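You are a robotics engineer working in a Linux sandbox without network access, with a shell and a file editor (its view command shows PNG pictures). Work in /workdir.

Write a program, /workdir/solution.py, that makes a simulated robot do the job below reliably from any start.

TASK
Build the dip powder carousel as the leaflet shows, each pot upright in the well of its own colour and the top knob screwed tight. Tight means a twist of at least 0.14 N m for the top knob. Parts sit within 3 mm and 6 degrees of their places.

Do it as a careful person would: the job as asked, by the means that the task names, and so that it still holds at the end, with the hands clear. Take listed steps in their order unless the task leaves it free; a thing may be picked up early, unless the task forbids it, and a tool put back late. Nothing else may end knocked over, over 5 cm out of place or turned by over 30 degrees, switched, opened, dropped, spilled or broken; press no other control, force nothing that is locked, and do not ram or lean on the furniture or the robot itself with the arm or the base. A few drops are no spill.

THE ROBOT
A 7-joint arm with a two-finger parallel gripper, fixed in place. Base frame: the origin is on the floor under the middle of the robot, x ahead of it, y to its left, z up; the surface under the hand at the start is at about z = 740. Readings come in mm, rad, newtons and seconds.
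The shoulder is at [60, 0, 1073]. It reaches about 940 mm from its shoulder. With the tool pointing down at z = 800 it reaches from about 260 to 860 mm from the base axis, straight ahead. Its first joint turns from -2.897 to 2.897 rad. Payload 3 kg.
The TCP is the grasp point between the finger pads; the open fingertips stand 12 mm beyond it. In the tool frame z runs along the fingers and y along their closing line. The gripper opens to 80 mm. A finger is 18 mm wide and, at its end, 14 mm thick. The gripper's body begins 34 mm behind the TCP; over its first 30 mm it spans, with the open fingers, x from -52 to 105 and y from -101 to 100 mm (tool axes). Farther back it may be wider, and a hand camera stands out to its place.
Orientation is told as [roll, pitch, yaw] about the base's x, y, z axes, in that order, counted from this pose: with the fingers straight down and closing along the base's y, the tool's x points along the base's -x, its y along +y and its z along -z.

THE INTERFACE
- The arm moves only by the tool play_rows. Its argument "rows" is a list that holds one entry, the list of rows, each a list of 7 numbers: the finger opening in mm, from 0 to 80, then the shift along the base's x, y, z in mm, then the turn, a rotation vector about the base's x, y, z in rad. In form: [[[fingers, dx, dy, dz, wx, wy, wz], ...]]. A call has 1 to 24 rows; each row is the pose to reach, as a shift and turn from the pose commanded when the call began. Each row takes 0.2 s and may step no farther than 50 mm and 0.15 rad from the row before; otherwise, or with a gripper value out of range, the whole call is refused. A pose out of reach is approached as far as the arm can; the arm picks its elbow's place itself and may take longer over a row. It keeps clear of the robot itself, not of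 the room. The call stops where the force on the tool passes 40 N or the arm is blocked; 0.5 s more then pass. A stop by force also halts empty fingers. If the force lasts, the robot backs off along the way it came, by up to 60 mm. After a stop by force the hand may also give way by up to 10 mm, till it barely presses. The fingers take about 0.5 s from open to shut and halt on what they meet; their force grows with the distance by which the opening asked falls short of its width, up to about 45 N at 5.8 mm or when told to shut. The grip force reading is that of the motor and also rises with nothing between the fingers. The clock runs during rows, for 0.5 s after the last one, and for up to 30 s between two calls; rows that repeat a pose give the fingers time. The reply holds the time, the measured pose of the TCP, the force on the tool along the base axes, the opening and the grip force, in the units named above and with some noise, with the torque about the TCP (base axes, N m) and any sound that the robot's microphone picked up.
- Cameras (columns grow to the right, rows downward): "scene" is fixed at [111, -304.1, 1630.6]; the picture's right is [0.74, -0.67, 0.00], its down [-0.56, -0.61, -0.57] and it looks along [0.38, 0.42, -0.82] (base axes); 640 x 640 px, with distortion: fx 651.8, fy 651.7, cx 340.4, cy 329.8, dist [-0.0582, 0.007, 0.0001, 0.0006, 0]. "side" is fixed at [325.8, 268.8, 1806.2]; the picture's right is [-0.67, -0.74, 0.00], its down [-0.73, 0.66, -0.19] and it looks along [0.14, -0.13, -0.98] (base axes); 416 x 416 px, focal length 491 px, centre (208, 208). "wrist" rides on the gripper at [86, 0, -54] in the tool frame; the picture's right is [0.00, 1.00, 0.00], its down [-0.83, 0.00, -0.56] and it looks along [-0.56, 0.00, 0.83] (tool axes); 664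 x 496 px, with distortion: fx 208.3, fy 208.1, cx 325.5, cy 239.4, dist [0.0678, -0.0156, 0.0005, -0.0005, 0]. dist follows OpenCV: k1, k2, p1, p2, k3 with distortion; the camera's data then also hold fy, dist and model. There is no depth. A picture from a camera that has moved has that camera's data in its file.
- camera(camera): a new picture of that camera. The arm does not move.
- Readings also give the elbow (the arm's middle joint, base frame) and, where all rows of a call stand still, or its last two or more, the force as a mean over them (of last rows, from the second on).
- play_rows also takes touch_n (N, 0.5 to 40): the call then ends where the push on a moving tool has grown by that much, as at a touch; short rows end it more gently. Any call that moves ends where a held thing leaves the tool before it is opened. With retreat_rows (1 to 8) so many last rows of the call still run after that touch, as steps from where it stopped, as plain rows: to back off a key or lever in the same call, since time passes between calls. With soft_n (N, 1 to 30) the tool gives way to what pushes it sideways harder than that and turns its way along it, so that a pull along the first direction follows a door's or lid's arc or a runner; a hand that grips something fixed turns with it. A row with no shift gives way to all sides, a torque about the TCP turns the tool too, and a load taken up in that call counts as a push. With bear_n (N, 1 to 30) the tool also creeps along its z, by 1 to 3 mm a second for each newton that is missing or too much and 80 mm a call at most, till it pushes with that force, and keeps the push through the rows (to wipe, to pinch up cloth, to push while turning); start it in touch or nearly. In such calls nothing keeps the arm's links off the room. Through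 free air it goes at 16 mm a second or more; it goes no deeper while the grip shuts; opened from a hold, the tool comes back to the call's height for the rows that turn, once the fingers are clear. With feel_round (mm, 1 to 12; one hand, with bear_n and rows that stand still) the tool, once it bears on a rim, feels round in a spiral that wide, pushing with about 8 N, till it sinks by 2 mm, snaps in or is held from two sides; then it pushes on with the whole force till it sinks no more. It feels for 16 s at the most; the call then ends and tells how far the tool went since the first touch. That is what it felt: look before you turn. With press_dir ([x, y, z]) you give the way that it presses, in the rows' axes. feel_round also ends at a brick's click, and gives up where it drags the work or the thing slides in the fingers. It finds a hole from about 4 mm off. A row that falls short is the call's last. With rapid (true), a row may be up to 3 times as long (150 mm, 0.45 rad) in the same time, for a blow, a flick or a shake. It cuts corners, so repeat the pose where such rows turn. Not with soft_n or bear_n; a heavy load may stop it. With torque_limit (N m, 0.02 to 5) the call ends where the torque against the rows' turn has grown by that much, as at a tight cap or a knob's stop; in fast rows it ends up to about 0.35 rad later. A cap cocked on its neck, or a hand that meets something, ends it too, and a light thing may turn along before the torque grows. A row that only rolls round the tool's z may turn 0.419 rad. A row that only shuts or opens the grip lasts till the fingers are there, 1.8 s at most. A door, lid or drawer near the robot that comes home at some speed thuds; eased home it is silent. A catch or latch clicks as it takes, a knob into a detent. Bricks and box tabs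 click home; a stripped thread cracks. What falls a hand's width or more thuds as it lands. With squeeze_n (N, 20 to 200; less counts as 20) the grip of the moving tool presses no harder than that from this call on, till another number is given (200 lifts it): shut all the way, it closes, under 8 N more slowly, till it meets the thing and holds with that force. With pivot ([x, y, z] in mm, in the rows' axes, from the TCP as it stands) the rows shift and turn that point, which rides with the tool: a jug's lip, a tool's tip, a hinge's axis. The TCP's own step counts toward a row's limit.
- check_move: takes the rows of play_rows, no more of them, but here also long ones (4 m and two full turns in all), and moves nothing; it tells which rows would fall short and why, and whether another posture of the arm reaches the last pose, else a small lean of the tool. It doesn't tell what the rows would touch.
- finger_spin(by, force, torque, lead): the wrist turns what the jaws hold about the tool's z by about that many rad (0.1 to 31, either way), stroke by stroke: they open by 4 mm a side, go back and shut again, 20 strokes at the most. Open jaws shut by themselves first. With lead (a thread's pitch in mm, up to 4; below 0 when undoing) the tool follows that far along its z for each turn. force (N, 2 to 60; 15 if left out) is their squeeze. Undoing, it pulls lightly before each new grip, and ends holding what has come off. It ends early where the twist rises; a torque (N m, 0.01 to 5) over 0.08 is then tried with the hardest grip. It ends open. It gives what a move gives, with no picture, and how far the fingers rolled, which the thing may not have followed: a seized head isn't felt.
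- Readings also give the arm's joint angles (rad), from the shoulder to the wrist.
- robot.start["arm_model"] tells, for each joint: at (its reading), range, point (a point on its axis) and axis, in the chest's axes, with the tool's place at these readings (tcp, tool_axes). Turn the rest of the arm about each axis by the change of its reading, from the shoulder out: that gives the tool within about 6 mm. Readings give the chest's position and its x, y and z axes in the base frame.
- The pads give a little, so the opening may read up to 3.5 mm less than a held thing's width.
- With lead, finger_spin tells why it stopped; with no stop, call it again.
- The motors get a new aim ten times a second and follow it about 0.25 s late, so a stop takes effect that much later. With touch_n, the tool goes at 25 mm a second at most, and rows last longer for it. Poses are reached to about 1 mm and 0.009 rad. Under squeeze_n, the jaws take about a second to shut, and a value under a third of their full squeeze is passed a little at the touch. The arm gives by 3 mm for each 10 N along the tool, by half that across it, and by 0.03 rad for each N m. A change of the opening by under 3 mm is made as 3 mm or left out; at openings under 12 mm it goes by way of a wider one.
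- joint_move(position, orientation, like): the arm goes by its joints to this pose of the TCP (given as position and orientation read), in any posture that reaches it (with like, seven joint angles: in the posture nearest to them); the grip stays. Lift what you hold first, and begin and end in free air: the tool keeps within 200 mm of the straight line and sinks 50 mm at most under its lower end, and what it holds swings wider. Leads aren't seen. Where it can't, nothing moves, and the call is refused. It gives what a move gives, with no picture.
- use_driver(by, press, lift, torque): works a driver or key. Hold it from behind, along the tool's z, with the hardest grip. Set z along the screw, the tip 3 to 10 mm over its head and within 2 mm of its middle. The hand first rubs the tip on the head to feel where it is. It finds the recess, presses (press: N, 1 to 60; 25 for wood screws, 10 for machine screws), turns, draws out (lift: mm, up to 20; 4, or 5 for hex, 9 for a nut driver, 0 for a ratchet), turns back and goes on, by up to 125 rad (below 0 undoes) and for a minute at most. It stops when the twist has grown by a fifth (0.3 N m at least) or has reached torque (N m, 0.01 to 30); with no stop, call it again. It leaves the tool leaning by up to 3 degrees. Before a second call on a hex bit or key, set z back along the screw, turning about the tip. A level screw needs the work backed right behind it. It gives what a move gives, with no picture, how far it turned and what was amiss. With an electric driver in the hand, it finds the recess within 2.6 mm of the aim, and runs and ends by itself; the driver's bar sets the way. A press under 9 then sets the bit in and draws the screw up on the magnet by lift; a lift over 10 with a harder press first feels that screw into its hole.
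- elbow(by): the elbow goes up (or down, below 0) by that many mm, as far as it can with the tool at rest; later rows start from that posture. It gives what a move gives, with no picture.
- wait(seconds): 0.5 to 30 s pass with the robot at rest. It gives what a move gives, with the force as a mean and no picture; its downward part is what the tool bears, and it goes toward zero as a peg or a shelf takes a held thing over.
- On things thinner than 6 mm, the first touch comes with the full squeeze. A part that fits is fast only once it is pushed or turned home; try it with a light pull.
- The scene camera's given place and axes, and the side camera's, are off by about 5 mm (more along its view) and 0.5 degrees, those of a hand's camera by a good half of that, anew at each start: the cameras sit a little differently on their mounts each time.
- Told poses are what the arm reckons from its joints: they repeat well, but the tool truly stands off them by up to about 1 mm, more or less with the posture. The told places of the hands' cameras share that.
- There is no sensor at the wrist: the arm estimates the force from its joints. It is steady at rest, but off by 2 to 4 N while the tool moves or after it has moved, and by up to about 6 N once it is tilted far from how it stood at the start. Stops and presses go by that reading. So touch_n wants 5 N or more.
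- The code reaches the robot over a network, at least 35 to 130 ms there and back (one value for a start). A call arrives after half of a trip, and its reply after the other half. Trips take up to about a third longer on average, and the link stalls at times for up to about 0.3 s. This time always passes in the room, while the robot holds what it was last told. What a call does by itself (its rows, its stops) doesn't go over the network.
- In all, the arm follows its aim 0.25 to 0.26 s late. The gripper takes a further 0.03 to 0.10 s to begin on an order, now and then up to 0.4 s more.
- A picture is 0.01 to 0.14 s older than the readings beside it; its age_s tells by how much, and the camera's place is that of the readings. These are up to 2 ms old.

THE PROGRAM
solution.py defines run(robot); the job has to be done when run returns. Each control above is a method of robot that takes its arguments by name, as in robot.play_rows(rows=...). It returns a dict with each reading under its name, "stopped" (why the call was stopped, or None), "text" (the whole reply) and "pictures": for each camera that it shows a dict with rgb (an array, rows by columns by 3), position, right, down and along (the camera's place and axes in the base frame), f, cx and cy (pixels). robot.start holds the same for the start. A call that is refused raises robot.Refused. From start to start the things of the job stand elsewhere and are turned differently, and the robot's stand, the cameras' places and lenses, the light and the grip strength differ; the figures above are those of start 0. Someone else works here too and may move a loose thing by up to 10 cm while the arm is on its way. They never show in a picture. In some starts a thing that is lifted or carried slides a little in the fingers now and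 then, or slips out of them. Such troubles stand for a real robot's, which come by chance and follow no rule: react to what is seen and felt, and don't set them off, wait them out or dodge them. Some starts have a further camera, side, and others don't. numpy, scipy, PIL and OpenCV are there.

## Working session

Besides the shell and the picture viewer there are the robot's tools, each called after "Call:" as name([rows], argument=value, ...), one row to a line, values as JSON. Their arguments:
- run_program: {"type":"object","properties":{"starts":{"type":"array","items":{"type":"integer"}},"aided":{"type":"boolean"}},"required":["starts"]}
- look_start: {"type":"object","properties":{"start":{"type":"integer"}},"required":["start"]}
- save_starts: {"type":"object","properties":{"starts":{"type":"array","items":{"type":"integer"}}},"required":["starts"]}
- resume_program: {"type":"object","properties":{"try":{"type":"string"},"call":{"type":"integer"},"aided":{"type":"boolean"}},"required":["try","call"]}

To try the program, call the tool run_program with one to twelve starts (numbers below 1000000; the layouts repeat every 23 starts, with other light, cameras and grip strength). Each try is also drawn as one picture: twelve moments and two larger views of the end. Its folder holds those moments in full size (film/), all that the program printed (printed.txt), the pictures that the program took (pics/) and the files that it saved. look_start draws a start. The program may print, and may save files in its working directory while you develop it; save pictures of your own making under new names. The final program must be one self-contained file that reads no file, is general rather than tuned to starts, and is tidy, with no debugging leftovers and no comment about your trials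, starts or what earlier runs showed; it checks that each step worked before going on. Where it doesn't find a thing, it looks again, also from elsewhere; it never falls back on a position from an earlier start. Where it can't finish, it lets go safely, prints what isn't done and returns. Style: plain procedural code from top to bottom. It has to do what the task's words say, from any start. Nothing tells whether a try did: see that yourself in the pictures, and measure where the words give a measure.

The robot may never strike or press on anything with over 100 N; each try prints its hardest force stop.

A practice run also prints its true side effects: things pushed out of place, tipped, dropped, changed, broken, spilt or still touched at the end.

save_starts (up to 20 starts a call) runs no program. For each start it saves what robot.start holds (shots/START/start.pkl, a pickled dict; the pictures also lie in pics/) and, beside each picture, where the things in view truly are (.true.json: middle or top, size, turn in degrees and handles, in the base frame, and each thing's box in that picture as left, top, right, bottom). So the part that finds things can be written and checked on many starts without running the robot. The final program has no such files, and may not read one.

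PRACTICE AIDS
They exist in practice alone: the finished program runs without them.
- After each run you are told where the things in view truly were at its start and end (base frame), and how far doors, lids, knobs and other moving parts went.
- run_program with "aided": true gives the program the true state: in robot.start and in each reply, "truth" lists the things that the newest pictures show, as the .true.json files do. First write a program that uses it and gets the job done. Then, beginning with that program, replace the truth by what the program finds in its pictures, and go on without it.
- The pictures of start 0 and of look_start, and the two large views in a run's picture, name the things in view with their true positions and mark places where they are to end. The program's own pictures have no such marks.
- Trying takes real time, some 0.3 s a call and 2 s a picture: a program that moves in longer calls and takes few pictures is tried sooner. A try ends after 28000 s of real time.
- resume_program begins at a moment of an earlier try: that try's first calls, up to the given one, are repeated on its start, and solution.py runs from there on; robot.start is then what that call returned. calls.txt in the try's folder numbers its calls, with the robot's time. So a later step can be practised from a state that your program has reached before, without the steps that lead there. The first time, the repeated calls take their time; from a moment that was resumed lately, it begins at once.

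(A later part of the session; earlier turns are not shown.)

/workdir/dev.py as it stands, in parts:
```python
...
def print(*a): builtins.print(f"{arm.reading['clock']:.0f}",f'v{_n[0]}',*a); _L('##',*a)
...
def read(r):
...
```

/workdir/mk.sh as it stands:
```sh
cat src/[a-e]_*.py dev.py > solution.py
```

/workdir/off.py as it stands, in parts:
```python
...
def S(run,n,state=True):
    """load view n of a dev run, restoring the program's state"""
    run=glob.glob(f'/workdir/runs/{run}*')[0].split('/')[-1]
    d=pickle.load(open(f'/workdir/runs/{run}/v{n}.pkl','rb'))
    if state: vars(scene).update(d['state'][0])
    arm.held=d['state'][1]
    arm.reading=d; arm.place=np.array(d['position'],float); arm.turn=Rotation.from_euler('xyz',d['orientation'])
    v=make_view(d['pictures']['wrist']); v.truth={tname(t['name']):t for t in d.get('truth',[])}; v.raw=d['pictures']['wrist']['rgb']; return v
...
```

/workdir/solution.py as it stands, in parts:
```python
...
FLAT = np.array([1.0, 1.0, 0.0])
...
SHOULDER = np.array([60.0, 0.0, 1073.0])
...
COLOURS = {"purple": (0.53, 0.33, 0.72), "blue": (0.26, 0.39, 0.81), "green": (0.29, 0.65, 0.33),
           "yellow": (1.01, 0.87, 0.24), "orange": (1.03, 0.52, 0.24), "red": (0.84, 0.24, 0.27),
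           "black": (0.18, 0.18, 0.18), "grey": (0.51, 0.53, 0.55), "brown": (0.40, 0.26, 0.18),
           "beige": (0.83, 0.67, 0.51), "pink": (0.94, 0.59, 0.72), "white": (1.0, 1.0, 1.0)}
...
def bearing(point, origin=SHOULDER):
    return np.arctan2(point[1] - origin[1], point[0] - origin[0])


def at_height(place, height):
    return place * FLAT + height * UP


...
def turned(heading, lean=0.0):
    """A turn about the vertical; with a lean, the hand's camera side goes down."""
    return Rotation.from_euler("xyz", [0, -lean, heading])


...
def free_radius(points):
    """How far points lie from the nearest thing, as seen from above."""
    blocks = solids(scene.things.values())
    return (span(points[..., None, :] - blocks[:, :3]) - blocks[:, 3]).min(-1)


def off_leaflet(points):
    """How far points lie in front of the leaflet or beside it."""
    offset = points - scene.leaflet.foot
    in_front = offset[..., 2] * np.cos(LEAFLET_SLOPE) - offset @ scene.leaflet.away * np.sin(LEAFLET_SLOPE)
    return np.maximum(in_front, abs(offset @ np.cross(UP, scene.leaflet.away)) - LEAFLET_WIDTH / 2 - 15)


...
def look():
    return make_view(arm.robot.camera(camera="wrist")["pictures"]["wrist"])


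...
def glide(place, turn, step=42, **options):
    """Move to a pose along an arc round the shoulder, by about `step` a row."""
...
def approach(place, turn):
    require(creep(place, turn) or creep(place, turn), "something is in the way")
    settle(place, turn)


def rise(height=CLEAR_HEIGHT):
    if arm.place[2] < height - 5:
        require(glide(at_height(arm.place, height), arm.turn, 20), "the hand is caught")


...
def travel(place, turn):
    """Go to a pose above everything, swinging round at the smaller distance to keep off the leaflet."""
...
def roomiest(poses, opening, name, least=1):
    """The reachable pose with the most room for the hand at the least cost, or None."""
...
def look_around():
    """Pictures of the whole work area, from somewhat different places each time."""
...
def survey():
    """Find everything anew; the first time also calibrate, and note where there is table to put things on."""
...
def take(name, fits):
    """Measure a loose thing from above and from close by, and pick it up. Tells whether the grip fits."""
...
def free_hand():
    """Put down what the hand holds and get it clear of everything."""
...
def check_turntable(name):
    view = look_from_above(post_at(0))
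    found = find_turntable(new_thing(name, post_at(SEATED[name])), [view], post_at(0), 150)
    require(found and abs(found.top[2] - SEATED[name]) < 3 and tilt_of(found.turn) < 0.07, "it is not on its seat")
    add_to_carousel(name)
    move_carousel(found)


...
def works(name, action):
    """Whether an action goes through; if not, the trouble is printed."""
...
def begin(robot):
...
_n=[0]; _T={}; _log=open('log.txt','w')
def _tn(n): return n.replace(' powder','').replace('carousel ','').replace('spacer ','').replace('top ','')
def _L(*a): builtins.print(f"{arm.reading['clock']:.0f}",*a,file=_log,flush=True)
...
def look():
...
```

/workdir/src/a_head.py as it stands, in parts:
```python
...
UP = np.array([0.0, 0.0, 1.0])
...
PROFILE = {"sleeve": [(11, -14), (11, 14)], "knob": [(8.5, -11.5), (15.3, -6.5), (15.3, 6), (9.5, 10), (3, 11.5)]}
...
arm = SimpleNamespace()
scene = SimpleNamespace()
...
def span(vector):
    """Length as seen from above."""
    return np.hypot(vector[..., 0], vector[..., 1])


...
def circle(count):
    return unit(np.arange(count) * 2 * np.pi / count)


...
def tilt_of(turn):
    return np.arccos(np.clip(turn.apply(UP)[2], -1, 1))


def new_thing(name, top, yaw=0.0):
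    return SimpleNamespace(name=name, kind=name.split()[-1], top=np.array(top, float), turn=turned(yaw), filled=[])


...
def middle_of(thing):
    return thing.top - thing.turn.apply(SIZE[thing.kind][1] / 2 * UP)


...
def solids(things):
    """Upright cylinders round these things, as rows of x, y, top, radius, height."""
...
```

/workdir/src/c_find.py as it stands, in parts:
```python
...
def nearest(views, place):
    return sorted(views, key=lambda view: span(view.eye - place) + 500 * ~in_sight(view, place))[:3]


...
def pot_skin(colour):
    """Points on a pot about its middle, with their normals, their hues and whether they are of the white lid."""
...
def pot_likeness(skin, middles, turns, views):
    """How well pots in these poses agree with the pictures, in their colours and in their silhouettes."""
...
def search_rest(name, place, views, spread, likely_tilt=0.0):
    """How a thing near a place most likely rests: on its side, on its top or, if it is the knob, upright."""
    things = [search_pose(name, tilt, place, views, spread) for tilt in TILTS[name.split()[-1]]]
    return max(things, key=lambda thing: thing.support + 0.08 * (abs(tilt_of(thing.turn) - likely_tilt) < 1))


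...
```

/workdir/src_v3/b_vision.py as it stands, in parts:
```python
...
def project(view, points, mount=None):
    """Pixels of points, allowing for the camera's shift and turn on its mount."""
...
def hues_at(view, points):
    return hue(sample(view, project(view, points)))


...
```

```bash
cd /workdir && cat exp_drop2.py; for s in 1 6 7; do ls runs/019_start$s/*.pkl | wc -l; done; grep -l '019' t*.py; cat t21.py | head -40; ls runs/018_start1 | head -30 | tr '\n' ' '
```

```text
def run(robot):
    begin(robot); survey()
    rng=np.random.default_rng(int(abs(scene.things['foot'].top[0]*10)))
    ims=[]
    for name in ['sleeve','knob']*5:
        try:
            if name not in scene.things: continue
            take(name,any_grip)
            H=(880,834,834)[rng.integers(3)]
            home=scene.__dict__.setdefault('home',{}).setdefault(name,arm.place.copy())
            a=at_height(arm.place,H); glide(a,arm.turn,20)
            # toward a free spot near by
            cand=[home+rng.normal(size=3)*60*FLAT for _ in range(200)]
            b=max((c for c in cand if span(c-a)>40 and span(c-SHOULDER)<720 and off_leaflet(c)>130 and c@scene.leaflet.away>scene.front+60),key=lambda c:min(free_radius(c),60))
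            u=(at_height(b,H)-a); L=span(u); u/=L; n=int(L/28)+1; moving=rng.random()<.6
            arm.held=None; w=GRIP[name].width+6
            rows=[[0,*(u*L*k/n),0,0,0] for k in range(1,n+1)]
            if moving: rows[-1][0]=w; rows+=[[w,*(u*(L+28)),0,0,0]]*5
            else: rows+=[rows[-1]]*2+[[w,*(u*L),0,0,0]]*5
            read(robot.play_rows(rows=[np.array(rows).tolist()])); arm.opening=60
            travel(at_height(b,915),turned(bearing(b))); v=look()
            t=_T.get(name)
            _L('DROP',name,'v',_n[0],'H',H,'moving',moving,'free %.0f'%free_radius(b),'->',t and (np.array(t['centre'])-b*FLAT,t['tilt']))
            if name=='sleeve':
                if t and t['tilt']<20: scene.things[name]=new_thing(name,np.array(t['centre'])+14*UP)
            else:
                for p in copper_places([v],at_height(b,765),150):
                    if 'sleeve' not in _T or span(p-np.array(_T['sleeve']['centre']))>25: scene.things[name]=new_thing(name,at_height(p,765)); break
        except Exception as e:
            _L('EXC',name,repr(e))
            try: free_hand()
            except Exception: arm.held=None
    look_around()
78
77
80
t10.py
t12.py
t13.py
from cop import *
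for r in sorted(glob.glob('runs/018_*')+glob.glob('runs/02[01]_*')):
    L=open(r+'/log.txt').read().split('\n')
    ks=[k for k,l in enumerate(L) if '> fit_knob' in l]
    if not ks: continue
    ns=[int(l.split()[2]) for l in L[ks[0]:] if ' look ' in l][:3]
    if len(ns)<3 or 'start9' in r: continue
    v0=S(r[5:],ns[0]); v1=S(r[5:],ns[1]); k=scene.things['knob']
    out=[]
    for vs in ([v0],[v1],[v0,v1]):
        fs=fit_pose('knob',k.top,vs,4); out.append(f"{np.array([f.support for f in fs])} {turned(-heading_of(arm.turn)).apply(fs[0].top-k.top*FLAT)}")
    print(r[5:],*out)
    v=S(r[5:],ns[2]); k=scene.things.get('knob')
    if k:
        fs=fit_pose('knob',k.top,[v],4); print('     known x',np.array([f.support for f in fs]),turned(-heading_of(arm.turn)).apply(fs[0].top-k.top*FLAT))
calls.txt film film.png log.txt pics printed.txt solution.py v1.pkl v10.pkl v100.pkl v101.pkl v102.pkl v103.pkl v104.pkl v105.pkl v106.pkl v107.pkl v108.pkl v109.pkl v11.pkl v110.pkl v111.pkl v112.pkl v113.pkl v114.pkl v12.pkl v13.pkl v14.pkl v15.pkl v16.pkl 
```

```bash
cd /workdir && cat exp_drop.py; cat t13.py; grep -h DROP runs/019_*/log.txt | cut -c1-130
```

```text
def run(robot):
    begin(robot); survey()
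    rng=np.random.default_rng(int(abs(scene.things['foot'].top[0]*10)))
    fit_turntable('white turntable')
    names=['sleeve','knob']+[f'{c} pot' for c in COLOURS]
    for i,name in enumerate(names+names[:2]):
        try:
            if name not in scene.things: continue
            take(name,(0,),lambda h,l:True)
            H=(915,822)[int(rng.random()<.5)]
            a=arm.place.copy(); b=at_height(scene.things['foot'].top+57*unit(front_angle()),H); a=at_height(a,H)
            L=span(b-a); u=(b-a)/L
            s=rng.uniform(50,max(60,L-(130 if H<900 else 0)))
            if H<900 and L<190: H=a[2]=915
            glide(a,arm.turn,20)
            n=int(s/40)+1
            arm.held=None
            rows=[[35.5 if 'pot' in name else 0,*(u*s*k/n),0,0,0] for k in range(1,n+1)]+[[55,*(u*(s+40)),0,0,0]]+[[55,*(u*(s+45)),0,0,0]]*6
            rows[-8][0]=55
            read(robot.play_rows(rows=[np.array(rows).tolist()])); arm.opening=60
            spot=a+u*s; near=min((span(t.top-spot)-SIZE[t.kind][0],t.name) for t in scene.things.values())
            travel(at_height(spot-40*unit(bearing(spot)),1000),turned(bearing(spot))); look()
            t=_T.get(name)
            _L('DROP',name,'H',H,'near %.0f %s'%near,'->',t and (np.array(t['centre'])-spot*FLAT,t['tilt']),[(k,x['tilt']) for k,x in _T.items() if x['tilt']>25 and k!=name and k!='leaflet'])
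            for k,x in _T.items():
                if 'pot' in k or k in('sleeve','knob'):
                    scene.things[k]=new_thing(k,np.array(x['centre'])+UP*(SIZE[k.split()[-1]][1]/2-(1 if k=='knob' else 0)))
        except Exception as e:
            _L('EXC',name,repr(e))
            try: free_hand()
            except Exception: arm.held=None
    for v in range(2): look_around()
from off import *
from tools import sheet
from PIL import Image
exec(open('fallen.py').read())
ims=[]
for r,k in (('019_start7','beige pot'),('019_start7','grey pot'),('019_start6','grey pot'),('019_start6','blue pot'),('019_start6','brown pot')):
    N=len(glob.glob(f'runs/{r}/v*.pkl')); a=N-17
    S(r,30); vs=[S(r,i,False) for i in range(a,a+9)]
    T={}
    for v in vs: T.update(v.truth)
    scene.done={'foot','white turntable'}
    take_stock(vs)
    for n in [n for n,t in scene.things.items() if 'pot' in n and t.support<.8]: del scene.things[n]
    f=find_fallen(k,vs,SHOULDER+550*unit(scene.middle),600)
    g=fit_fallen(k,np.array(T[k]['centre']),nearest(vs,np.array(T[k]['centre'])),5)
    print(k,f.support,g.support,middle_of(g)-T[k]['centre'],tilt_of(g.turn), off_leaflet(middle_of(f)))
    for v in nearest(vs,f.top)[:2]:
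        sk=pot_skin(k.split()[0]); P=middle_of(f)+f.turn.apply(sk[:,:3]); Nn=f.turn.apply(sk[:,3:6]); vis=((v.eye-P)*Nn).sum(1)>0
        im=cv2.resize(np.ascontiguousarray(v.raw),None,fx=3,fy=3,interpolation=cv2.INTER_CUBIC)
        for p,part in zip(project(v,P)[vis],sk[vis,9]):
            if part<2: cv2.circle(im,tuple((p*3+1).round().astype(int)),1,((255,0,0),(0,255,0))[int(part)],-1)
        c=project(v,middle_of(f))*3; ims.append(Image.fromarray(im).crop((c[0]-100,c[1]-100,c[0]+100,c[1]+100)))
sheet(ims,5)
sup=[]
for r in ['017_start0']+[f'018_start{i}' for i in range(1,7)]:
    S(r,15); sup+=[(round(float(t.support),2),r[-1],n) for n,t in scene.things.items() if 'pot' in n]
print(sorted(sup)[:8])
185 DROP knob H 915 near 54 pink pot -> None []
218 DROP purple pot H 822 near 35 white pot -> (array([-33.6,  -0.1, 766. ]), 90) []
244 DROP blue pot H 915 near 21 white turntable -> (array([ -8.9,   9.1, 757. ]), 0) [('purple pot', 90)]
278 DROP green pot H 822 near -16 purple pot -> (array([-74.5,  12.5, 766. ]), 90) [('purple pot', 91)]
310 DROP yellow pot H 822 near 15 purple pot -> (array([ 13.4,  55.2, 766. ]), 90) [('green pot', 90), ('purple pot', 103)]
343 DROP orange pot H 822 near 2 white pot -> (array([-20.9,  -2.5, 763. ]), 0) [('yellow pot', 90), ('green pot', 90), ('purple p
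372 DROP red pot H 915 near 16 blue pot -> (array([-204.1, -531.5,   20. ]), 90) [('yellow pot', 90), ('green pot', 90), ('purple 
403 DROP black pot H 822 near 0 brown pot -> (array([-66.1, -13.3, 766. ]), 90) [('red pot', 90), ('yellow pot', 90), ('green pot'
437 DROP grey pot H 822 near -2 yellow pot -> (array([-48.6,   0. , 766. ]), 90) [('red pot', 90), ('yellow pot', 90), ('green pot
470 DROP brown pot H 915 near 11 purple pot -> (array([ -4.4, -47.7, 760. ]), 90) [('red pot', 90), ('yellow pot', 90), ('green po
500 DROP beige pot H 915 near 9 white turntable -> (array([-43.2,   0. , 757. ]), 0) [('red pot', 90), ('yellow pot', 90), ('green
548 DROP white pot H 915 near -2 beige pot -> (array([ 26.7,  50.6, 760. ]), 90) [('red pot', 90), ('yellow pot', 90), ('green pot
182 DROP sleeve H 915 near 9 brown pot -> (array([-88.2, -28.7, 760. ]), 0) []
216 DROP knob H 822 near 4 blue pot -> None []
248 DROP purple pot H 915 near 5 white turntable -> (array([-19.9,  17.8, 757. ]), 0) []
276 DROP blue pot H 915 near 27 white turntable -> (array([151.7, 153. , 760. ]), 90) []
310 DROP yellow pot H 915 near 20 grey pot -> (array([-40.2,  40.7, 760. ]), 90) [('blue pot', 90)]
338 DROP orange pot H 915 near 31 purple pot -> (array([-20.1,  -5.6, 757. ]), 0) [('yellow pot', 90), ('blue pot', 90)]
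369 DROP red pot H 822 near -10 brown pot -> (array([-24.6,  23.6, 766. ]), 90) [('yellow pot', 90), ('blue pot', 90)]
412 DROP grey pot H 915 near -5 sleeve -> (array([-94.1, 148.7, 757. ]), 180) [('red pot', 90), ('yellow pot', 90), ('blue pot', 9
443 DROP brown pot H 915 near 10 purple pot -> (array([ 40.5,  43.4, 760. ]), 90) [('red pot', 90), ('yellow pot', 90), ('blue pot
472 DROP beige pot H 822 near 18 white pot -> (array([-20.9,   7.6, 763. ]), 0) [('red pot', 90), ('yellow pot', 90), ('blue pot',
505 DROP pink pot H 822 near 35 red pot -> (array([ -5.2,  16.7, 763. ]), 0) [('red pot', 90), ('yellow pot', 90), ('blue pot', 90
539 DROP white pot H 915 near -0 purple pot -> (array([-58.8,  28.9, 763. ]), 180) [('red pot', 90), ('yellow pot', 90), ('blue po
567 DROP sleeve H 915 near 7 purple pot -> (array([-19.2,  19.2, 760. ]), 0) [('red pot', 90), ('yellow pot', 90), ('blue pot', 90
173 DROP sleeve H 915 near -9 white turntable -> (array([ 46.2,  55.3, 751. ]), 90) []
219 DROP purple pot H 915 near 2 white pot -> (array([-25.1,  27.2, 763. ]), 180) [('sleeve', 90)]
249 DROP blue pot H 915 near 9 white turntable -> (array([ -5.4,  12.6, 762. ]), 16) [('purple pot', 180), ('sleeve', 90)]
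276 DROP green pot H 915 near 3 white turntable -> (array([  22.9, -120.6,  760. ]), 90) [('purple pot', 180), ('sleeve', 90)]
307 DROP yellow pot H 915 near -7 pink pot -> (array([-37.2,  43.1, 766. ]), 90) [('green pot', 90), ('purple pot', 180), ('sleeve
337 DROP orange pot H 915 near 1 white turntable -> (array([-31. ,  -5.2, 757. ]), 0) [('yellow pot', 90), ('green pot', 90), ('pu
368 DROP red pot H 915 near -6 brown pot -> (array([-76.7,  35. , 766. ]), 90) [('yellow pot', 90), ('green pot', 90), ('purple po
396 DROP black pot H 822 near 10 brown pot -> (array([ -3.4,  10.8, 766. ]), 90) [('red pot', 90), ('yellow pot', 90), ('green pot
429 DROP grey pot H 915 near 11 brown pot -> (array([ 15., -26., 763.]), 103) [('red pot', 90), ('yellow pot', 90), ('green pot', 
462 DROP brown pot H 915 near 14 grey pot -> (array([-12.5, -11.5, 760. ]), 90) [('red pot', 90), ('yellow pot', 90), ('green pot'
489 DROP beige pot H 915 near -5 white pot -> (array([  70.6, -101.1,  760. ]), 90) [('red pot', 90), ('yellow pot', 90), ('green 
520 DROP pink pot H 915 near 27 black pot -> (array([ -2. ,   7.5, 763. ]), 0) [('red pot', 90), ('yellow pot', 90), ('green pot',
548 DROP white pot H 915 near 0 brown pot -> (array([-53.5,  -2.7, 766. ]), 90) [('red pot', 90), ('yellow pot', 90), ('green pot'
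```

```bash
cd /workdir && cat > fal.py <<'EOF'
exec(open('off.py').read())
from PIL import Image
def surveys():
    for r in ('019_start1','019_start6','019_start7'):
        N=len(glob.glob(f'runs/{r}/v*.pkl'))
        for a in (N-17,N-8): yield r,a
    for a in (68,78,88): yield '027_start27',a
def load(r,a):
    S(r,30 if r.startswith('019') else a+9); vs=[S(r,i,False) for i in range(a,a+9)]; arm.held=None
    for v in vs: v.held=solids([])
    T={}
    for v in vs: T.update(v.truth)
    return vs,T
def with_truth(T,but):
    for n in [n for n in scene.things if 'pot' in n or n in PROFILE]: del scene.things[n]
    for n,t in T.items():
        if n!=but and ('pot' in n or n in PROFILE) and t['centre'][2]>700 and (t['centre'][2]<775):
            scene.things[n]=new_thing(n,np.array(t['centre'])+17*UP)
def crop(v,p,half=45,size=150,marks=()):
    px=project(v,p[None])[0]; s=208*half/np.linalg.norm(v.eye-p)*1.2
    im=Image.fromarray(v.raw).transform((size,size),Image.EXTENT,(px[0]-s+.5,px[1]-s+.5,px[0]+s+.5,px[1]+s+.5),Image.BICUBIC)
    im=np.array(im)
    for pts,col in marks:
        for q in (project(v,pts)-px+s)/(2*s)*size: cv2.circle(im,tuple(q.round().astype(int)),1,col,-1)
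    return im
def save(ims,n,f='tmp/a.png'):
    ims=ims+[ims[0]*0]*(-len(ims)%n); Image.fromarray(np.vstack([np.hstack(ims[i:i+n]) for i in range(0,len(ims),n)])).save(f)
EOF
cat > t28.py <<'EOF'
exec(open('fal.py').read())
ims=[]
for r,a in list(surveys())[0:7:2]:
    vs,T=load(r,a); out=[]
    for n,t in T.items():
        p=np.array(t['centre'])
        if 'pot' in n and t['tilt']>60 and p[2]>700:
            f=search_rest(n,p,nearest(vs,p),9)
            out.append(f"{n[:-4]}{t['tilt']}:{f.support:.2f}/{span(middle_of(f)-p):.0f}/{np.degrees(tilt_of(f.turn)):.0f}")
            ims.append(crop(nearest(vs,p)[0],p,marks=[(f.top+f.turn.apply(20*circle(12)),(255,0,0))]))
    print(r,*out)
save(ims,8)
EOF
python3 t28.py
```

```text
019_start1 yellow90:0.70/2/90 green90:0.59/2/90 purple90:0.44/1/90 white90:0.63/0/90 brown90:0.53/1/90 grey90:0.58/2/90 black90:0.44/0/90
019_start6 red90:0.77/2/90 yellow90:0.56/1/90 blue90:0.48/2/90 white180:0.66/2/90 brown90:0.67/1/90 grey180:0.32/2/90
019_start7 red90:0.58/1/90 yellow90:0.56/1/90 green90:0.56/1/90 purple180:0.57/2/180 white90:0.62/0/90 beige90:0.50/2/90 brown90:0.41/1/90 grey90:0.42/1/90 black90:0.42/1/90
027_start27 black90:0.22/17/180
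```

View /workdir/tmp/a.png

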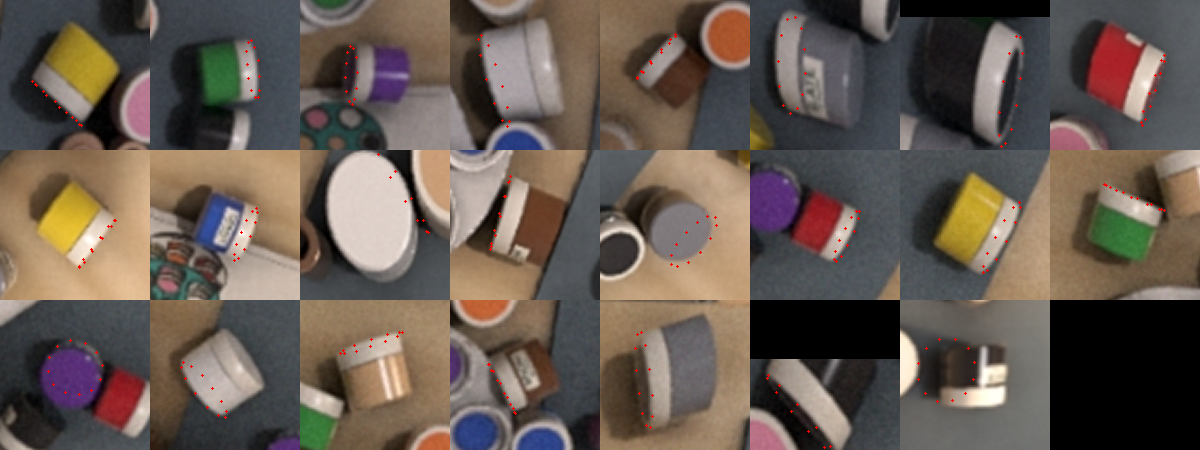

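```bash
cd /workdir && cat > t29.py <<'EOF'
exec(open('fal.py').read())
vs,T=load('027_start27',68); p=np.array(T['black pot']['centre']); V=nearest(vs,p)
sk=pot_skin('black')
yaws=np.arange(36)*np.pi/18
R=Rotation.from_euler('yz',np.c_[np.full(36,np.pi/2),yaws])
sc=pot_likeness(sk,np.tile(p,(36,1)),R,V); print(sc.round(2)); R0=R[sc.argmax()]
ims=[]
for v in V:
    P=p+R0.apply(sk[:,:3]); N=R0.apply(sk[:,3:6]); rays=v.eye-P; fac=(N*rays).sum(1)/np.linalg.norm(rays,axis=1)
    H=np.stack(hues_at(v,P),-1)
    for part in (1,0):
        m=(fac>0.3)&(sk[:,9]==part); print('lid' if part else 'body',H[m].T.round(1).tolist()[2], np.median(H[m],0))
    ims.append(crop(v,p,35,300,[(P[(fac>.1)&(sk[:,9]==1)],(255,0,0)),(P[(fac>.1)&(sk[:,9]==0)],(0,255,0))]))
save(ims,3)
EOF
python3 t29.py | sed 's/00000[0-9]*//g;s/\([0-9]\)99999[0-9]*/\19/g'
```

```text
[0.07 0.09 0.11 0.09 0.08 0.07 0.06 0.05 0.05 0.06 0.06 0.06 0.06 0.05 0.04 0.04 0.05 0.04 0.04 0.03 0.03 0.03 0.03 0.02 0.02 0.02 0.02 0.02 0.01 0.02 0.03 0.04 0.04 0.05 0.06 0.06]
lid [-0.1, -0.0, -0.1, -0.2, -0.5, -0.89, -0.8, -1.2] [ 0.01  0.02 -0.31]
body [-0.3, -0.3, -1.6, -0.6, -0.4, -0.4, -1.89, -1.89, -1.79, -1.6, -1.7, -1.79] [ 0.09  0.04 -1.63]
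lid [-0.0, -0.0, -0.1, -0.1, -0.4, -0.8, -0.69, -1.39, -1.1, -2.2] [ 0.02  0.02 -0.59]
body [-0.1, -0.2, -1.2, -0.2, -0.5, -1.39, -2.0, -2.0, -1.6, -1.7, -1.7, -1.39, -2.2, -2.0, -1.7] [ 0.03  0.01 -1.58]
lid [-0.8, -0.8, -0.8, -0.8, -0.8, -0.8, -0.8, -0.8, -0.8, -0.8, -0.8, -0.8, -0.8, -0.8, -0.8, -0.8, -0.8, -0.8, -0.8, -0.8, -0.8, -0.8] [-0.1  -0.08 -0.82]
body [-0.8, -0.8, -0.8, -0.8, -0.8, -0.8, -0.8, -0.8, -0.8, -0.8, -0.8, -0.8, -0.8, -0.8, -0.8, -0.8, -0.8, -0.8, -0.8, -0.8, -0.8, -0.8, -0.8, -0.8, -0.8, -0.8, -0.8] [-0.1  -0.09 -0.82]
```

View /workdir/tmp/a.png

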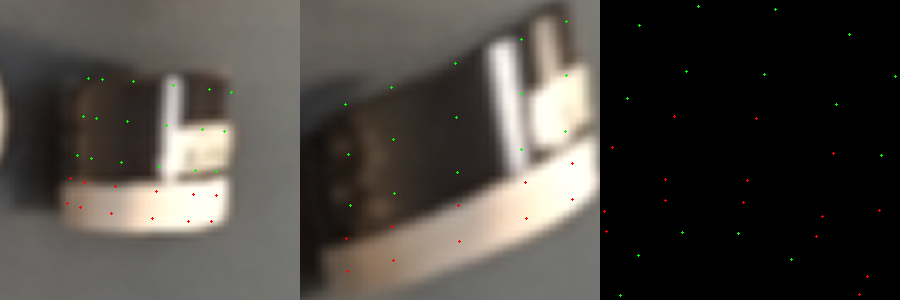

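```bash
cd /workdir && cat > exp_lay.py <<'EOF'

# ---- data: topple pots on purpose over free table, then take survey and close pictures
def run(robot):
    begin(robot); survey()
    rng=np.random.default_rng(int(abs(scene.things['foot'].top[0]*1000)))
    works('t',partial(fit_turntable,'white turntable')); check_turntable('white turntable')
    names=[f'{c} pot' for c in rng.permutation(['black','grey','white','beige','brown','pink',*rng.choice(list(COLOURS)[:6],2,replace=False)])]
    for name in names:
        try:
            take(name,any_grip); home=arm.place.copy(); H=rng.uniform(850,900)
            glide(at_height(home,H),arm.turn,20)
            cand=[home+rng.normal(size=3)*80*FLAT for _ in range(100)]
            b=max((c for c in cand if span(c-home)>40 and 380<span(c-SHOULDER)<720 and off_leaflet(c)>130 and c@scene.leaflet.away>scene.front+50),key=lambda c:min(free_radius(c),45))
            u=(b-home); L=span(u); u/=L; n=int(L/40)+1; arm.held=None
            rows=[[35.5,*(u*L*k/n),0,0,0] for k in range(1,n+1)]; rows[-1][0]=55
            rows+=[[55,*(u*(L+35)),0,0,0]]*6
            read(robot.play_rows(rows=[np.array(rows).tolist()])); arm.opening=60
            rise(960); look()
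            for k,x in _T.items():
                if 'pot' in k and k not in scene.done: scene.things[k]=new_thing(k,np.array(x['centre'])+17*UP)
        except Exception as e:
            _L('EXC',name,repr(e))
            try: free_hand()
            except Exception: arm.held=None
    T={}
    for v in range(2):
        _L('SURVEY',_n[0]+1); look_around()
    for i in range(_n[0]-17,_n[0]+1):
        T.update({_tn(t['name']):t for t in pickle.load(open(f'v{i}.pkl','rb')).get('truth',[])})
    for k,x in T.items():
        if 'pot' in k and x['centre'][2]>700: scene.things[k]=new_thing(k,np.array(x['centre'])+17*UP)
    for k,x in T.items():
        if 'pot' in k and x['tilt']>60 and x['centre'][2]>700:
            c=np.array(x['centre']); arm.opening=54
            poses=[SimpleNamespace(place=c+33*UP,turn=turned(bearing(c)+rng.uniform(-1.5,2),rng.choice([-0.8,-0.65,-0.5,0.4,0])),cost=rng.uniform(0,5)) for _ in range(30)]
            p=roomiest(poses,54,k,3)
            if not p: continue
            try:
                travel(at_height(p.place,915),p.turn); look(); approach(p.place,p.turn); look(); _L('CLOSE',k,_n[0]-1)
            except RuntimeError as e: _L('EXC',k,e)
    rise(1020)
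EOF
sh mk.sh; cat exp_lay.py >> solution.py
```

```text
(no output)
```

Call:
run_program(starts=[27,48,74,99,120,146], aided=true)

```text
start 27: the program ran to its end; ended at 408 s after 245 calls; force stops 0; side effects: none; picture: runs/028_start27/film.png
truly, at the start (base frame, mm): carousel foot middle [516.0, -9.0, 802.0], turned -173.0 degrees; red powder pot middle [464.0, 225.0, 763.0], turned -90.0 degrees; orange powder pot middle [344.0, 128.0, 763.0], turned 94.0 degrees; yellow powder pot middle [586.0, 394.0, 757.0], turned 74.0 degrees; green powder pot middle [402.0, 296.0, 763.0], turned -58.0 degrees; blue powder pot middle [526.0, 161.0, 763.0], turned -90.0 degrees; purple powder pot middle [402.0, 225.0, 763.0], turned -90.0 degrees; white turntable middle [392.0, -197.0, 756.0], turned -83.0 degrees; white powder pot middle [402.0, 161.0, 763.0], turned -90.0 degrees; pink powder pot middle [526.0, 225.0, 763.0], turned -90.0 degrees; beige powder pot middle [330.0, 187.0, 763.0], turned 176.0 degrees; brown powder pot middle [464.0, 161.0, 763.0], turned -90.0 degrees; grey powder pot middle [349.0, 381.0, 757.0], turned -80.0 degrees; black powder pot middle [464.0, 289.0, 763.0], turned -90.0 degrees; teal turntable middle [585.0, -205.0, 756.0], turned -90.0 degrees; spacer sleeve middle [600.0, 239.0, 760.0], turned 79.0 degrees
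truly, at the end (base frame, mm): carousel foot middle [516.0, -9.0, 802.0], turned -173.0 degrees; red powder pot middle [471.0, 299.0, 763.0], turned -89.0 degrees; orange powder pot middle [344.0, 128.0, 763.0], turned 95.0 degrees; yellow powder pot middle [586.0, 394.0, 757.0], turned 74.0 degrees; green powder pot middle [402.0, 296.0, 763.0], turned -58.0 degrees; blue powder pot middle [508.0, 213.0, 763.0], turned -90.0 degrees; purple powder pot middle [402.0, 225.0, 763.0], turned -90.0 degrees; white turntable middle [516.0, -9.0, 776.0], turned -31.0 degrees; white powder pot middle [439.0, 181.0, 763.0], turned -89.0 degrees; pink powder pot middle [508.0, 352.0, 757.0], turned -90.0 degrees; beige powder pot middle [430.0, 103.0, 757.0], turned 179.0 degrees; brown powder pot middle [570.0, 279.0, 763.0], turned -90.0 degrees; grey powder pot middle [354.0, 435.0, 757.0], turned -80.0 degrees; black powder pot middle [422.0, 406.0, 760.0], turned 177.0 degrees; teal turntable middle [585.0, -205.0, 756.0], turned -90.0 degrees; spacer sleeve middle [600.0, 239.0, 760.0], turned 79.0 degrees

start 48: the program ran to its end; ended at 467 s after 279 calls; force stops 0; side effects: none; picture: runs/028_start48/film.png
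truly, at the start (base frame, mm): carousel foot middle [490.0, 515.0, 802.0], turned 19.0 degrees; red powder pot middle [275.0, 593.0, 763.0], turned -45.0 degrees; orange powder pot middle [233.0, 460.0, 763.0], turned -45.0 degrees; yellow powder pot middle [59.0, 619.0, 757.0], turned -7.0 degrees; green powder pot middle [179.0, 598.0, 763.0], turned 124.0 degrees; blue powder pot middle [364.0, 592.0, 763.0], turned -45.0 degrees; purple powder pot middle [231.0, 549.0, 763.0], turned -45.0 degrees; white turntable middle [547.0, 219.0, 756.0], turned -42.0 degrees; white powder pot middle [276.0, 504.0, 763.0], turned -45.0 degrees; pink powder pot middle [319.0, 637.0, 763.0], turned -45.0 degrees; beige powder pot middle [187.0, 506.0, 763.0], turned -45.0 degrees; brown powder pot middle [320.0, 548.0, 763.0], turned -45.0 degrees; grey powder pot middle [241.0, 716.0, 761.0], turned 58.0 degrees; black powder pot middle [230.0, 639.0, 763.0], turned -45.0 degrees; teal turntable middle [670.0, 365.0, 756.0], turned -49.0 degrees; spacer sleeve middle [461.0, 696.0, 754.0], turned 146.0 degrees
truly, at the end (base frame, mm): carousel foot middle [490.0, 515.0, 802.0], turned 19.0 degrees; red powder pot middle [291.0, 529.0, 763.0], turned -46.0 degrees; orange powder pot middle [233.0, 460.0, 763.0], turned -45.0 degrees; yellow powder pot middle [59.0, 619.0, 757.0], turned -7.0 degrees; green powder pot middle [179.0, 598.0, 763.0], turned 124.0 degrees; blue powder pot middle [364.0, 592.0, 763.0], turned -45.0 degrees; purple powder pot middle [243.0, 589.0, 763.0], turned -45.0 degrees; white turntable middle [490.0, 515.0, 776.0], turned 20.0 degrees; white powder pot middle [358.0, 509.0, 757.0], turned -46.0 degrees; pink powder pot middle [340.0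, 445.0, 757.0], turned -46.0 degrees; beige powder pot middle [198.0, 676.0, 760.0], turned -53.0 degrees; brown powder pot middle [126.0, 740.0, 760.0], turned -67.0 degrees; grey powder pot middle [214.0, 738.0, 760.0], turned 47.0 degrees; black powder pot middle [293.0, 666.0, 763.0], turned -45.0 degrees; teal turntable middle [670.0, 365.0, 756.0], turned -49.0 degrees; spacer sleeve middle [461.0, 696.0, 754.0], turned 146.0 degrees

start 74: the program ran to its end; ended at 439 s after 265 calls; force stops 1, the hardest at 40 N; side effects: none; picture: runs/028_start74/film.png
truly, at the start (base frame, mm): carousel foot middle [383.0, 405.0, 802.0], turned -73.0 degrees; red powder pot middle [204.0, 523.0, 763.0], turned -45.0 degrees; orange powder pot middle [162.0, 390.0, 763.0], turned -45.0 degrees; yellow powder pot middle [22.0, 583.0, 757.0], turned 150.0 degrees; green powder pot middle [104.0, 541.0, 763.0], turned 104.0 degrees; blue powder pot middle [293.0, 521.0, 763.0], turned -45.0 degrees; purple powder pot middle [161.0, 479.0, 763.0], turned -45.0 degrees; white turntable middle [462.0, 165.0, 756.0], turned -36.0 degrees; white powder pot middle [206.0, 433.0, 763.0], turned -45.0 degrees; pink powder pot middle [248.0, 566.0, 763.0], turned -45.0 degrees; beige powder pot middle [117.0, 435.0, 763.0], turned -45.0 degrees; brown powder pot middle [250.0, 477.0, 763.0], turned -45.0 degrees; grey powder pot middle [193.0, 709.0, 757.0], turned 90.0 degrees; black powder pot middle [101.0, 645.0, 757.0], turned -130.0 degrees; teal turntable middle [594.0, 304.0, 756.0], turned -45.0 degrees; spacer sleeve middle [364.0, 634.0, 754.0], turned 130.0 degrees
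truly, at the end (base frame, mm): carousel foot middle [383.0, 405.0, 802.0], turned -73.0 degrees; red powder pot middle [204.0, 523.0, 763.0], turned -45.0 degrees; orange powder pot middle [162.0, 390.0, 763.0], turned -45.0 degrees; yellow powder pot middle [-19.0, 687.0, 757.0], turned 150.0 degrees; green powder pot middle [227.0, 469.0, 763.0], turned 105.0 degrees; blue powder pot middle [293.0, 521.0, 763.0], turned -45.0 degrees; purple powder pot middle [161.0, 479.0, 763.0], turned -45.0 degrees; white turntable middle [383.0, 405.0, 776.0], turned 22.0 degrees; white powder pot middle [282.0, 334.0, 757.0], turned -45.0 degrees; pink powder pot middle [367.0, 530.0, 761.0], turned -53.0 degrees; beige powder pot middle [96.0, 548.0, 763.0], turned -45.0 degrees; brown powder pot middle [242.0, 630.0, 763.0], turned -46.0 degrees; grey powder pot middle [175.0, 682.0, 757.0], turned 89.0 degrees; black powder pot middle [163.0, 599.0, 763.0], turned -130.0 degrees; teal turntable middle [594.0, 304.0, 756.0], turned -45.0 degrees; spacer sleeve middle [364.0, 634.0, 754.0], turned 130.0 degrees

start 99: the program crashed; ended at 26 s after 22 calls; force stops 0; side effects: none; picture: runs/028_start99/film.png
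truly, at the start (base frame, mm): carousel foot middle [456.0, 413.0, 802.0], turned -56.0 degrees; red powder pot middle [275.0, 523.0, 763.0], turned -45.0 degrees; orange powder pot middle [233.0, 390.0, 763.0], turned -45.0 degrees; yellow powder pot middle [268.0, 651.0, 763.0], turned -180.0 degrees; green powder pot middle [150.0, 641.0, 757.0], turned -77.0 degrees; blue powder pot middle [364.0, 521.0, 763.0], turned -45.0 degrees; purple powder pot middle [231.0, 479.0, 763.0], turned -45.0 degrees; white turntable middle [544.0, 154.0, 756.0], turned -40.0 degrees; white powder pot middle [276.0, 433.0, 763.0], turned -45.0 degrees; pink powder pot middle [319.0, 566.0, 763.0], turned -45.0 degrees; beige powder pot middle [171.0, 434.0, 763.0], turned -93.0 degrees; brown powder pot middle [320.0, 477.0, 763.0], turned -45.0 degrees; grey powder pot middle [186.0, 524.0, 763.0], turned -45.0 degrees; black powder pot middle [230.0, 568.0, 763.0], turned -45.0 degrees; teal turntable middle [658.0, 309.0, 756.0], turned -47.0 degrees; spacer sleeve middle [442.0, 627.0, 754.0], turned -130.0 degrees
truly, at the end (base frame, mm): carousel foot middle [456.0, 413.0, 802.0], turned -56.0 degrees; red powder pot middle [275.0, 523.0, 763.0], turned -45.0 degrees; orange powder pot middle [233.0, 390.0, 763.0], turned -45.0 degrees; yellow powder pot middle [268.0, 651.0, 763.0], turned -180.0 degrees; green powder pot middle [150.0, 641.0, 757.0], turned -77.0 degrees; blue powder pot middle [364.0, 521.0, 763.0], turned -45.0 degrees; purple powder pot middle [231.0, 479.0, 763.0], turned -45.0 degrees; white turntable middle [544.0, 154.0, 756.0], turned -40.0 degrees; white powder pot middle [276.0, 433.0, 763.0], turned -45.0 degrees; pink powder pot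 middle [319.0, 566.0, 763.0], turned -45.0 degrees; beige powder pot middle [171.0, 434.0, 763.0], turned -93.0 degrees; brown powder pot middle [320.0, 477.0, 763.0], turned -45.0 degrees; grey powder pot middle [186.0, 524.0, 763.0], turned -45.0 degrees; black powder pot middle [230.0, 568.0, 763.0], turned -45.0 degrees; teal turntable middle [658.0, 309.0, 756.0], turned -47.0 degrees; spacer sleeve middle [442.0, 627.0, 754.0], turned -130.0 degrees
Traceback (most recent call last):
  File "solution.py", line 1470, in run
    begin(robot); survey()
                  ~~~~~~^^
  File "solution.py", line 1454, in g
    _L('>',f.__name__,*[x for x in a if isinstance(x,(str,float,int))]); o=f(*a,**k)
                                                                           ~^^^^^^^^
  File "solution.py", line 981, in survey
    calibrate()
    ~~~~~~~~~^^
  File "solution.py", line 1454, in g
    _L('>',f.__name__,*[x for x in a if isinstance(x,(str,float,int))]); o=f(*a,**k)
                                                                           ~^^^^^^^^
  File "solution.py", line 956, in calibrate
    require(turntable, "the white turntable is not to be seen")
    ~~~~~~~^^^^^^^^^^^^^^^^^^^^^^^^^^^^^^^^^^^^^^^^^^^^^^^^^^^^
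  File "solution.py", line 647, in require
    raise RuntimeError(trouble)
RuntimeError: the white turntable is not to be seen

start 120: the program ran to its end; ended at 414 s after 253 calls; force stops 1, the hardest at 40 N; side effects: none; picture: runs/028_start120/film.png
truly, at the start (base frame, mm): carousel foot middle [383.0, 405.0, 802.0], turned -73.0 degrees; red powder pot middle [204.0, 523.0, 763.0], turned -45.0 degrees; orange powder pot middle [162.0, 390.0, 763.0], turned -45.0 degrees; yellow powder pot middle [22.0, 583.0, 757.0], turned 150.0 degrees; green powder pot middle [104.0, 541.0, 763.0], turned 104.0 degrees; blue powder pot middle [293.0, 521.0, 763.0], turned -45.0 degrees; purple powder pot middle [161.0, 479.0, 763.0], turned -45.0 degrees; white turntable middle [462.0, 165.0, 756.0], turned -36.0 degrees; white powder pot middle [206.0, 433.0, 763.0], turned -45.0 degrees; pink powder pot middle [248.0, 566.0, 763.0], turned -45.0 degrees; beige powder pot middle [117.0, 435.0, 763.0], turned -45.0 degrees; brown powder pot middle [250.0, 477.0, 763.0], turned -45.0 degrees; grey powder pot middle [193.0, 709.0, 757.0], turned 90.0 degrees; black powder pot middle [101.0, 645.0, 757.0], turned -130.0 degrees; teal turntable middle [594.0, 304.0, 756.0], turned -45.0 degrees; spacer sleeve middle [364.0, 634.0, 754.0], turned 130.0 degrees
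truly, at the end (base frame, mm): carousel foot middle [383.0, 405.0, 802.0], turned -73.0 degrees; red powder pot middle [204.0, 523.0, 763.0], turned -45.0 degrees; orange powder pot middle [162.0, 390.0, 763.0], turned -45.0 degrees; yellow powder pot middle [22.0, 583.0, 757.0], turned 150.0 degrees; green powder pot middle [104.0, 541.0, 763.0], turned 104.0 degrees; blue powder pot middle [336.0, 541.0, 763.0], turned -45.0 degrees; purple powder pot middle [246.0, 673.0, 763.0], turned -45.0 degrees; white turntable middle [383.0, 405.0, 776.0], turned 22.0 degrees; white powder pot middle [242.0, 353.0, 757.0], turned -45.0 degrees; pink powder pot middle [295.0, 596.0, 763.0], turned -45.0 degrees; beige powder pot middle [137.0, 591.0, 763.0], turned -45.0 degrees; brown powder pot middle [236.0, 439.0, 763.0], turned -46.0 degrees; grey powder pot middle [180.0, 715.0, 760.0], turned 48.0 degrees; black powder pot middle [87.0, 669.0, 757.0], turned -130.0 degrees; teal turntable middle [594.0, 304.0, 756.0], turned -45.0 degrees; spacer sleeve middle [364.0, 634.0, 754.0], turned 130.0 degrees

start 146: the program ran to its end; ended at 463 s after 277 calls; force stops 0; side effects: none; picture: runs/028_start146/film.png
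truly, at the start (base frame, mm): carousel foot middle [416.0, 488.0, 802.0], turned -57.0 degrees; red powder pot middle [248.0, 617.0, 763.0], turned -48.0 degrees; orange powder pot middle [199.0, 486.0, 763.0], turned -48.0 degrees; yellow powder pot middle [218.0, 808.0, 757.0], turned 153.0 degrees; green powder pot middle [145.0, 630.0, 763.0], turned -94.0 degrees; blue powder pot middle [337.0, 610.0, 763.0], turned -48.0 degrees; purple powder pot middle [202.0, 575.0, 763.0], turned -48.0 degrees; white turntable middle [502.0, 254.0, 756.0], turned -45.0 degrees; white powder pot middle [245.0, 528.0, 763.0], turned -48.0 degrees; pink powder pot middle [294.0, 658.0, 763.0], turned -48.0 degrees; beige powder pot middle [140.0, 532.0, 763.0], turned 96.0 degrees; brown powder pot middle [291.0, 569.0, 763.0], turned -48.0 degrees; grey powder pot middle [72.0, 704.0, 757.0], turned 7.0 degrees; black powder pot middle [164.0, 747.0, 757.0], turned 40.0 degrees; teal turntable middle [621.0, 397.0, 756.0], turned -48.0 degrees; spacer sleeve middle [303.0, 763.0, 760.0], turned -167.0 degrees
truly, at the end (base frame, mm): carousel foot middle [416.0, 488.0, 802.0], turned -57.0 degrees; red powder pot middle [279.0, 645.0, 763.0], turned -48.0 degrees; orange powder pot middle [199.0, 486.0, 763.0], turned -48.0 degrees; yellow powder pot middle [166.0, 703.0, 757.0], turned 154.0 degrees; green powder pot middle [145.0, 630.0, 763.0], turned -94.0 degrees; blue powder pot middle [337.0, 610.0, 763.0], turned -48.0 degrees; purple powder pot middle [202.0, 575.0, 763.0], turned -48.0 degrees; white turntable middle [416.0, 488.0, 776.0], turned 24.0 degrees; white powder pot middle [286.0, 546.0, 763.0], turned -49.0 degrees; pink powder pot middle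 [511.0, 657.0, 757.0], turned -52.0 degrees; beige powder pot middle [206.0, 747.0, 760.0], turned 146.0 degrees; brown powder pot middle [222.0, 667.0, 763.0], turned -45.0 degrees; grey powder pot middle [69.0, 655.0, 757.0], turned 7.0 degrees; black powder pot middle [112.0, 720.0, 757.0], turned 44.0 degrees; teal turntable middle [621.0, 397.0, 756.0], turned -48.0 degrees; spacer sleeve middle [303.0, 763.0, 760.0], turned -167.0 degrees
```

```bash
cd /workdir && for s in 74 120; do grep -E -B4 -A2 'passed|40 N|force on the tool pass|EXC' runs/028_start$s/log.txt | cut -c1-220 | head -20; done; grep -h stop runs/028_start74/log.txt | cut -c1-200 | head; grep -c CLOSE runs/028_*/log.txt
cat > t30.py <<'EOF'
exec(open('fal.py').read())
vs=[S('028_start99',n) for n in range(1,10)]
save([cv2.resize(v.raw,(332,248),interpolation=cv2.INTER_AREA) for v in vs[:8]],4)
EOF
python3 t30.py
```

```text
126 > carry
131 HELD white turntable [383.4 404.7 913.9] err [-0.3  0.4 -2.9] tilt 0 w 25.8
135 look 17 [383.1 404.4 907.6] held err [-1.   0.  -2.6] tilt 0
137 HELD white turntable [383.3 404.  911. ] err [-0.2  0.3 -0.4] tilt 0 w 25.8
148 stop [383.0, 404.6, 829.8] [-0.9, 1.1, -0.2] 25.8 26.0 stopped in row 9: the force on the tool passed its limit at  []
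148 look 18 [383.  404.6 829.8] held err [ 0.2  0.  -1.2] tilt 0
148 > release
122    width 25.6 35.7
122 > carry
129 look 17 [383.3 403.6 907.7] held err [ 0.6 -0.6 -0. ] tilt 0
135 stop [382.8, 404.4, 862.5] [-1.1, 1.3, 0.8] 25.6 35.0 stopped in row 18: the force on the tool changed by as much  []
140 stop [383.1, 404.3, 829.9] [-0.2, 1.3, -2.8] 25.6 35.5 stopped in row 8: the force on the tool passed its limit at  []
140 look 18 [383.1 404.3 829.9] held err [ 0.7  0.3 -0.2] tilt 1
140 > release
--
201 stop [64.3, 714.1, 858.0] [-2.0, 2.4, -0.7] 54.4 0.0 None ['heard: thud']
203 look 25 [ 64.1 714.5 960. ] 
206 look 26 [248.2 565.9 915.4] 
215 look 27 [248.1 565.7 802.4] 
215 EXC pink pot RuntimeError('it is not where it was')
220 look 28 [117.2 435.2 915. ] 
228 look 29 [116.4 434.4 801.7] 
148 stop [383.0, 404.6, 829.8] [-0.9, 1.1, -0.2] 25.8 26.0 stopped in row 9: the force on the tool passed its limit at  []
209 stop [12.2, 726.9, 851.1] [-1.0, -1.0, 0.3] 54.6 0.0 None ['heard: thud']
271 stop [152.2, 635.1, 885.7] [-0.2, 0.4, 0.5] 55.4 0.1 None ['heard: thud']
329 stop [259.7, 443.4, 882.4] [-0.6, -0.2, 0.2] 54.6 0.1 None ['heard: thud']
355 stop [88.1, 604.1, 884.9] [-0.6, -1.1, 1.2] 54.6 0.1 None ['heard: thud']
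382 stop [195.5, 577.1, 898.1] [-0.2, -0.2, 1.0] 54.9 0.0 None ['heard: thud']
runs/028_start120/log.txt:1
runs/028_start146/log.txt:1
runs/028_start27/log.txt:1
runs/028_start48/log.txt:2
runs/028_start74/log.txt:0
runs/028_start99/log.txt:0
```

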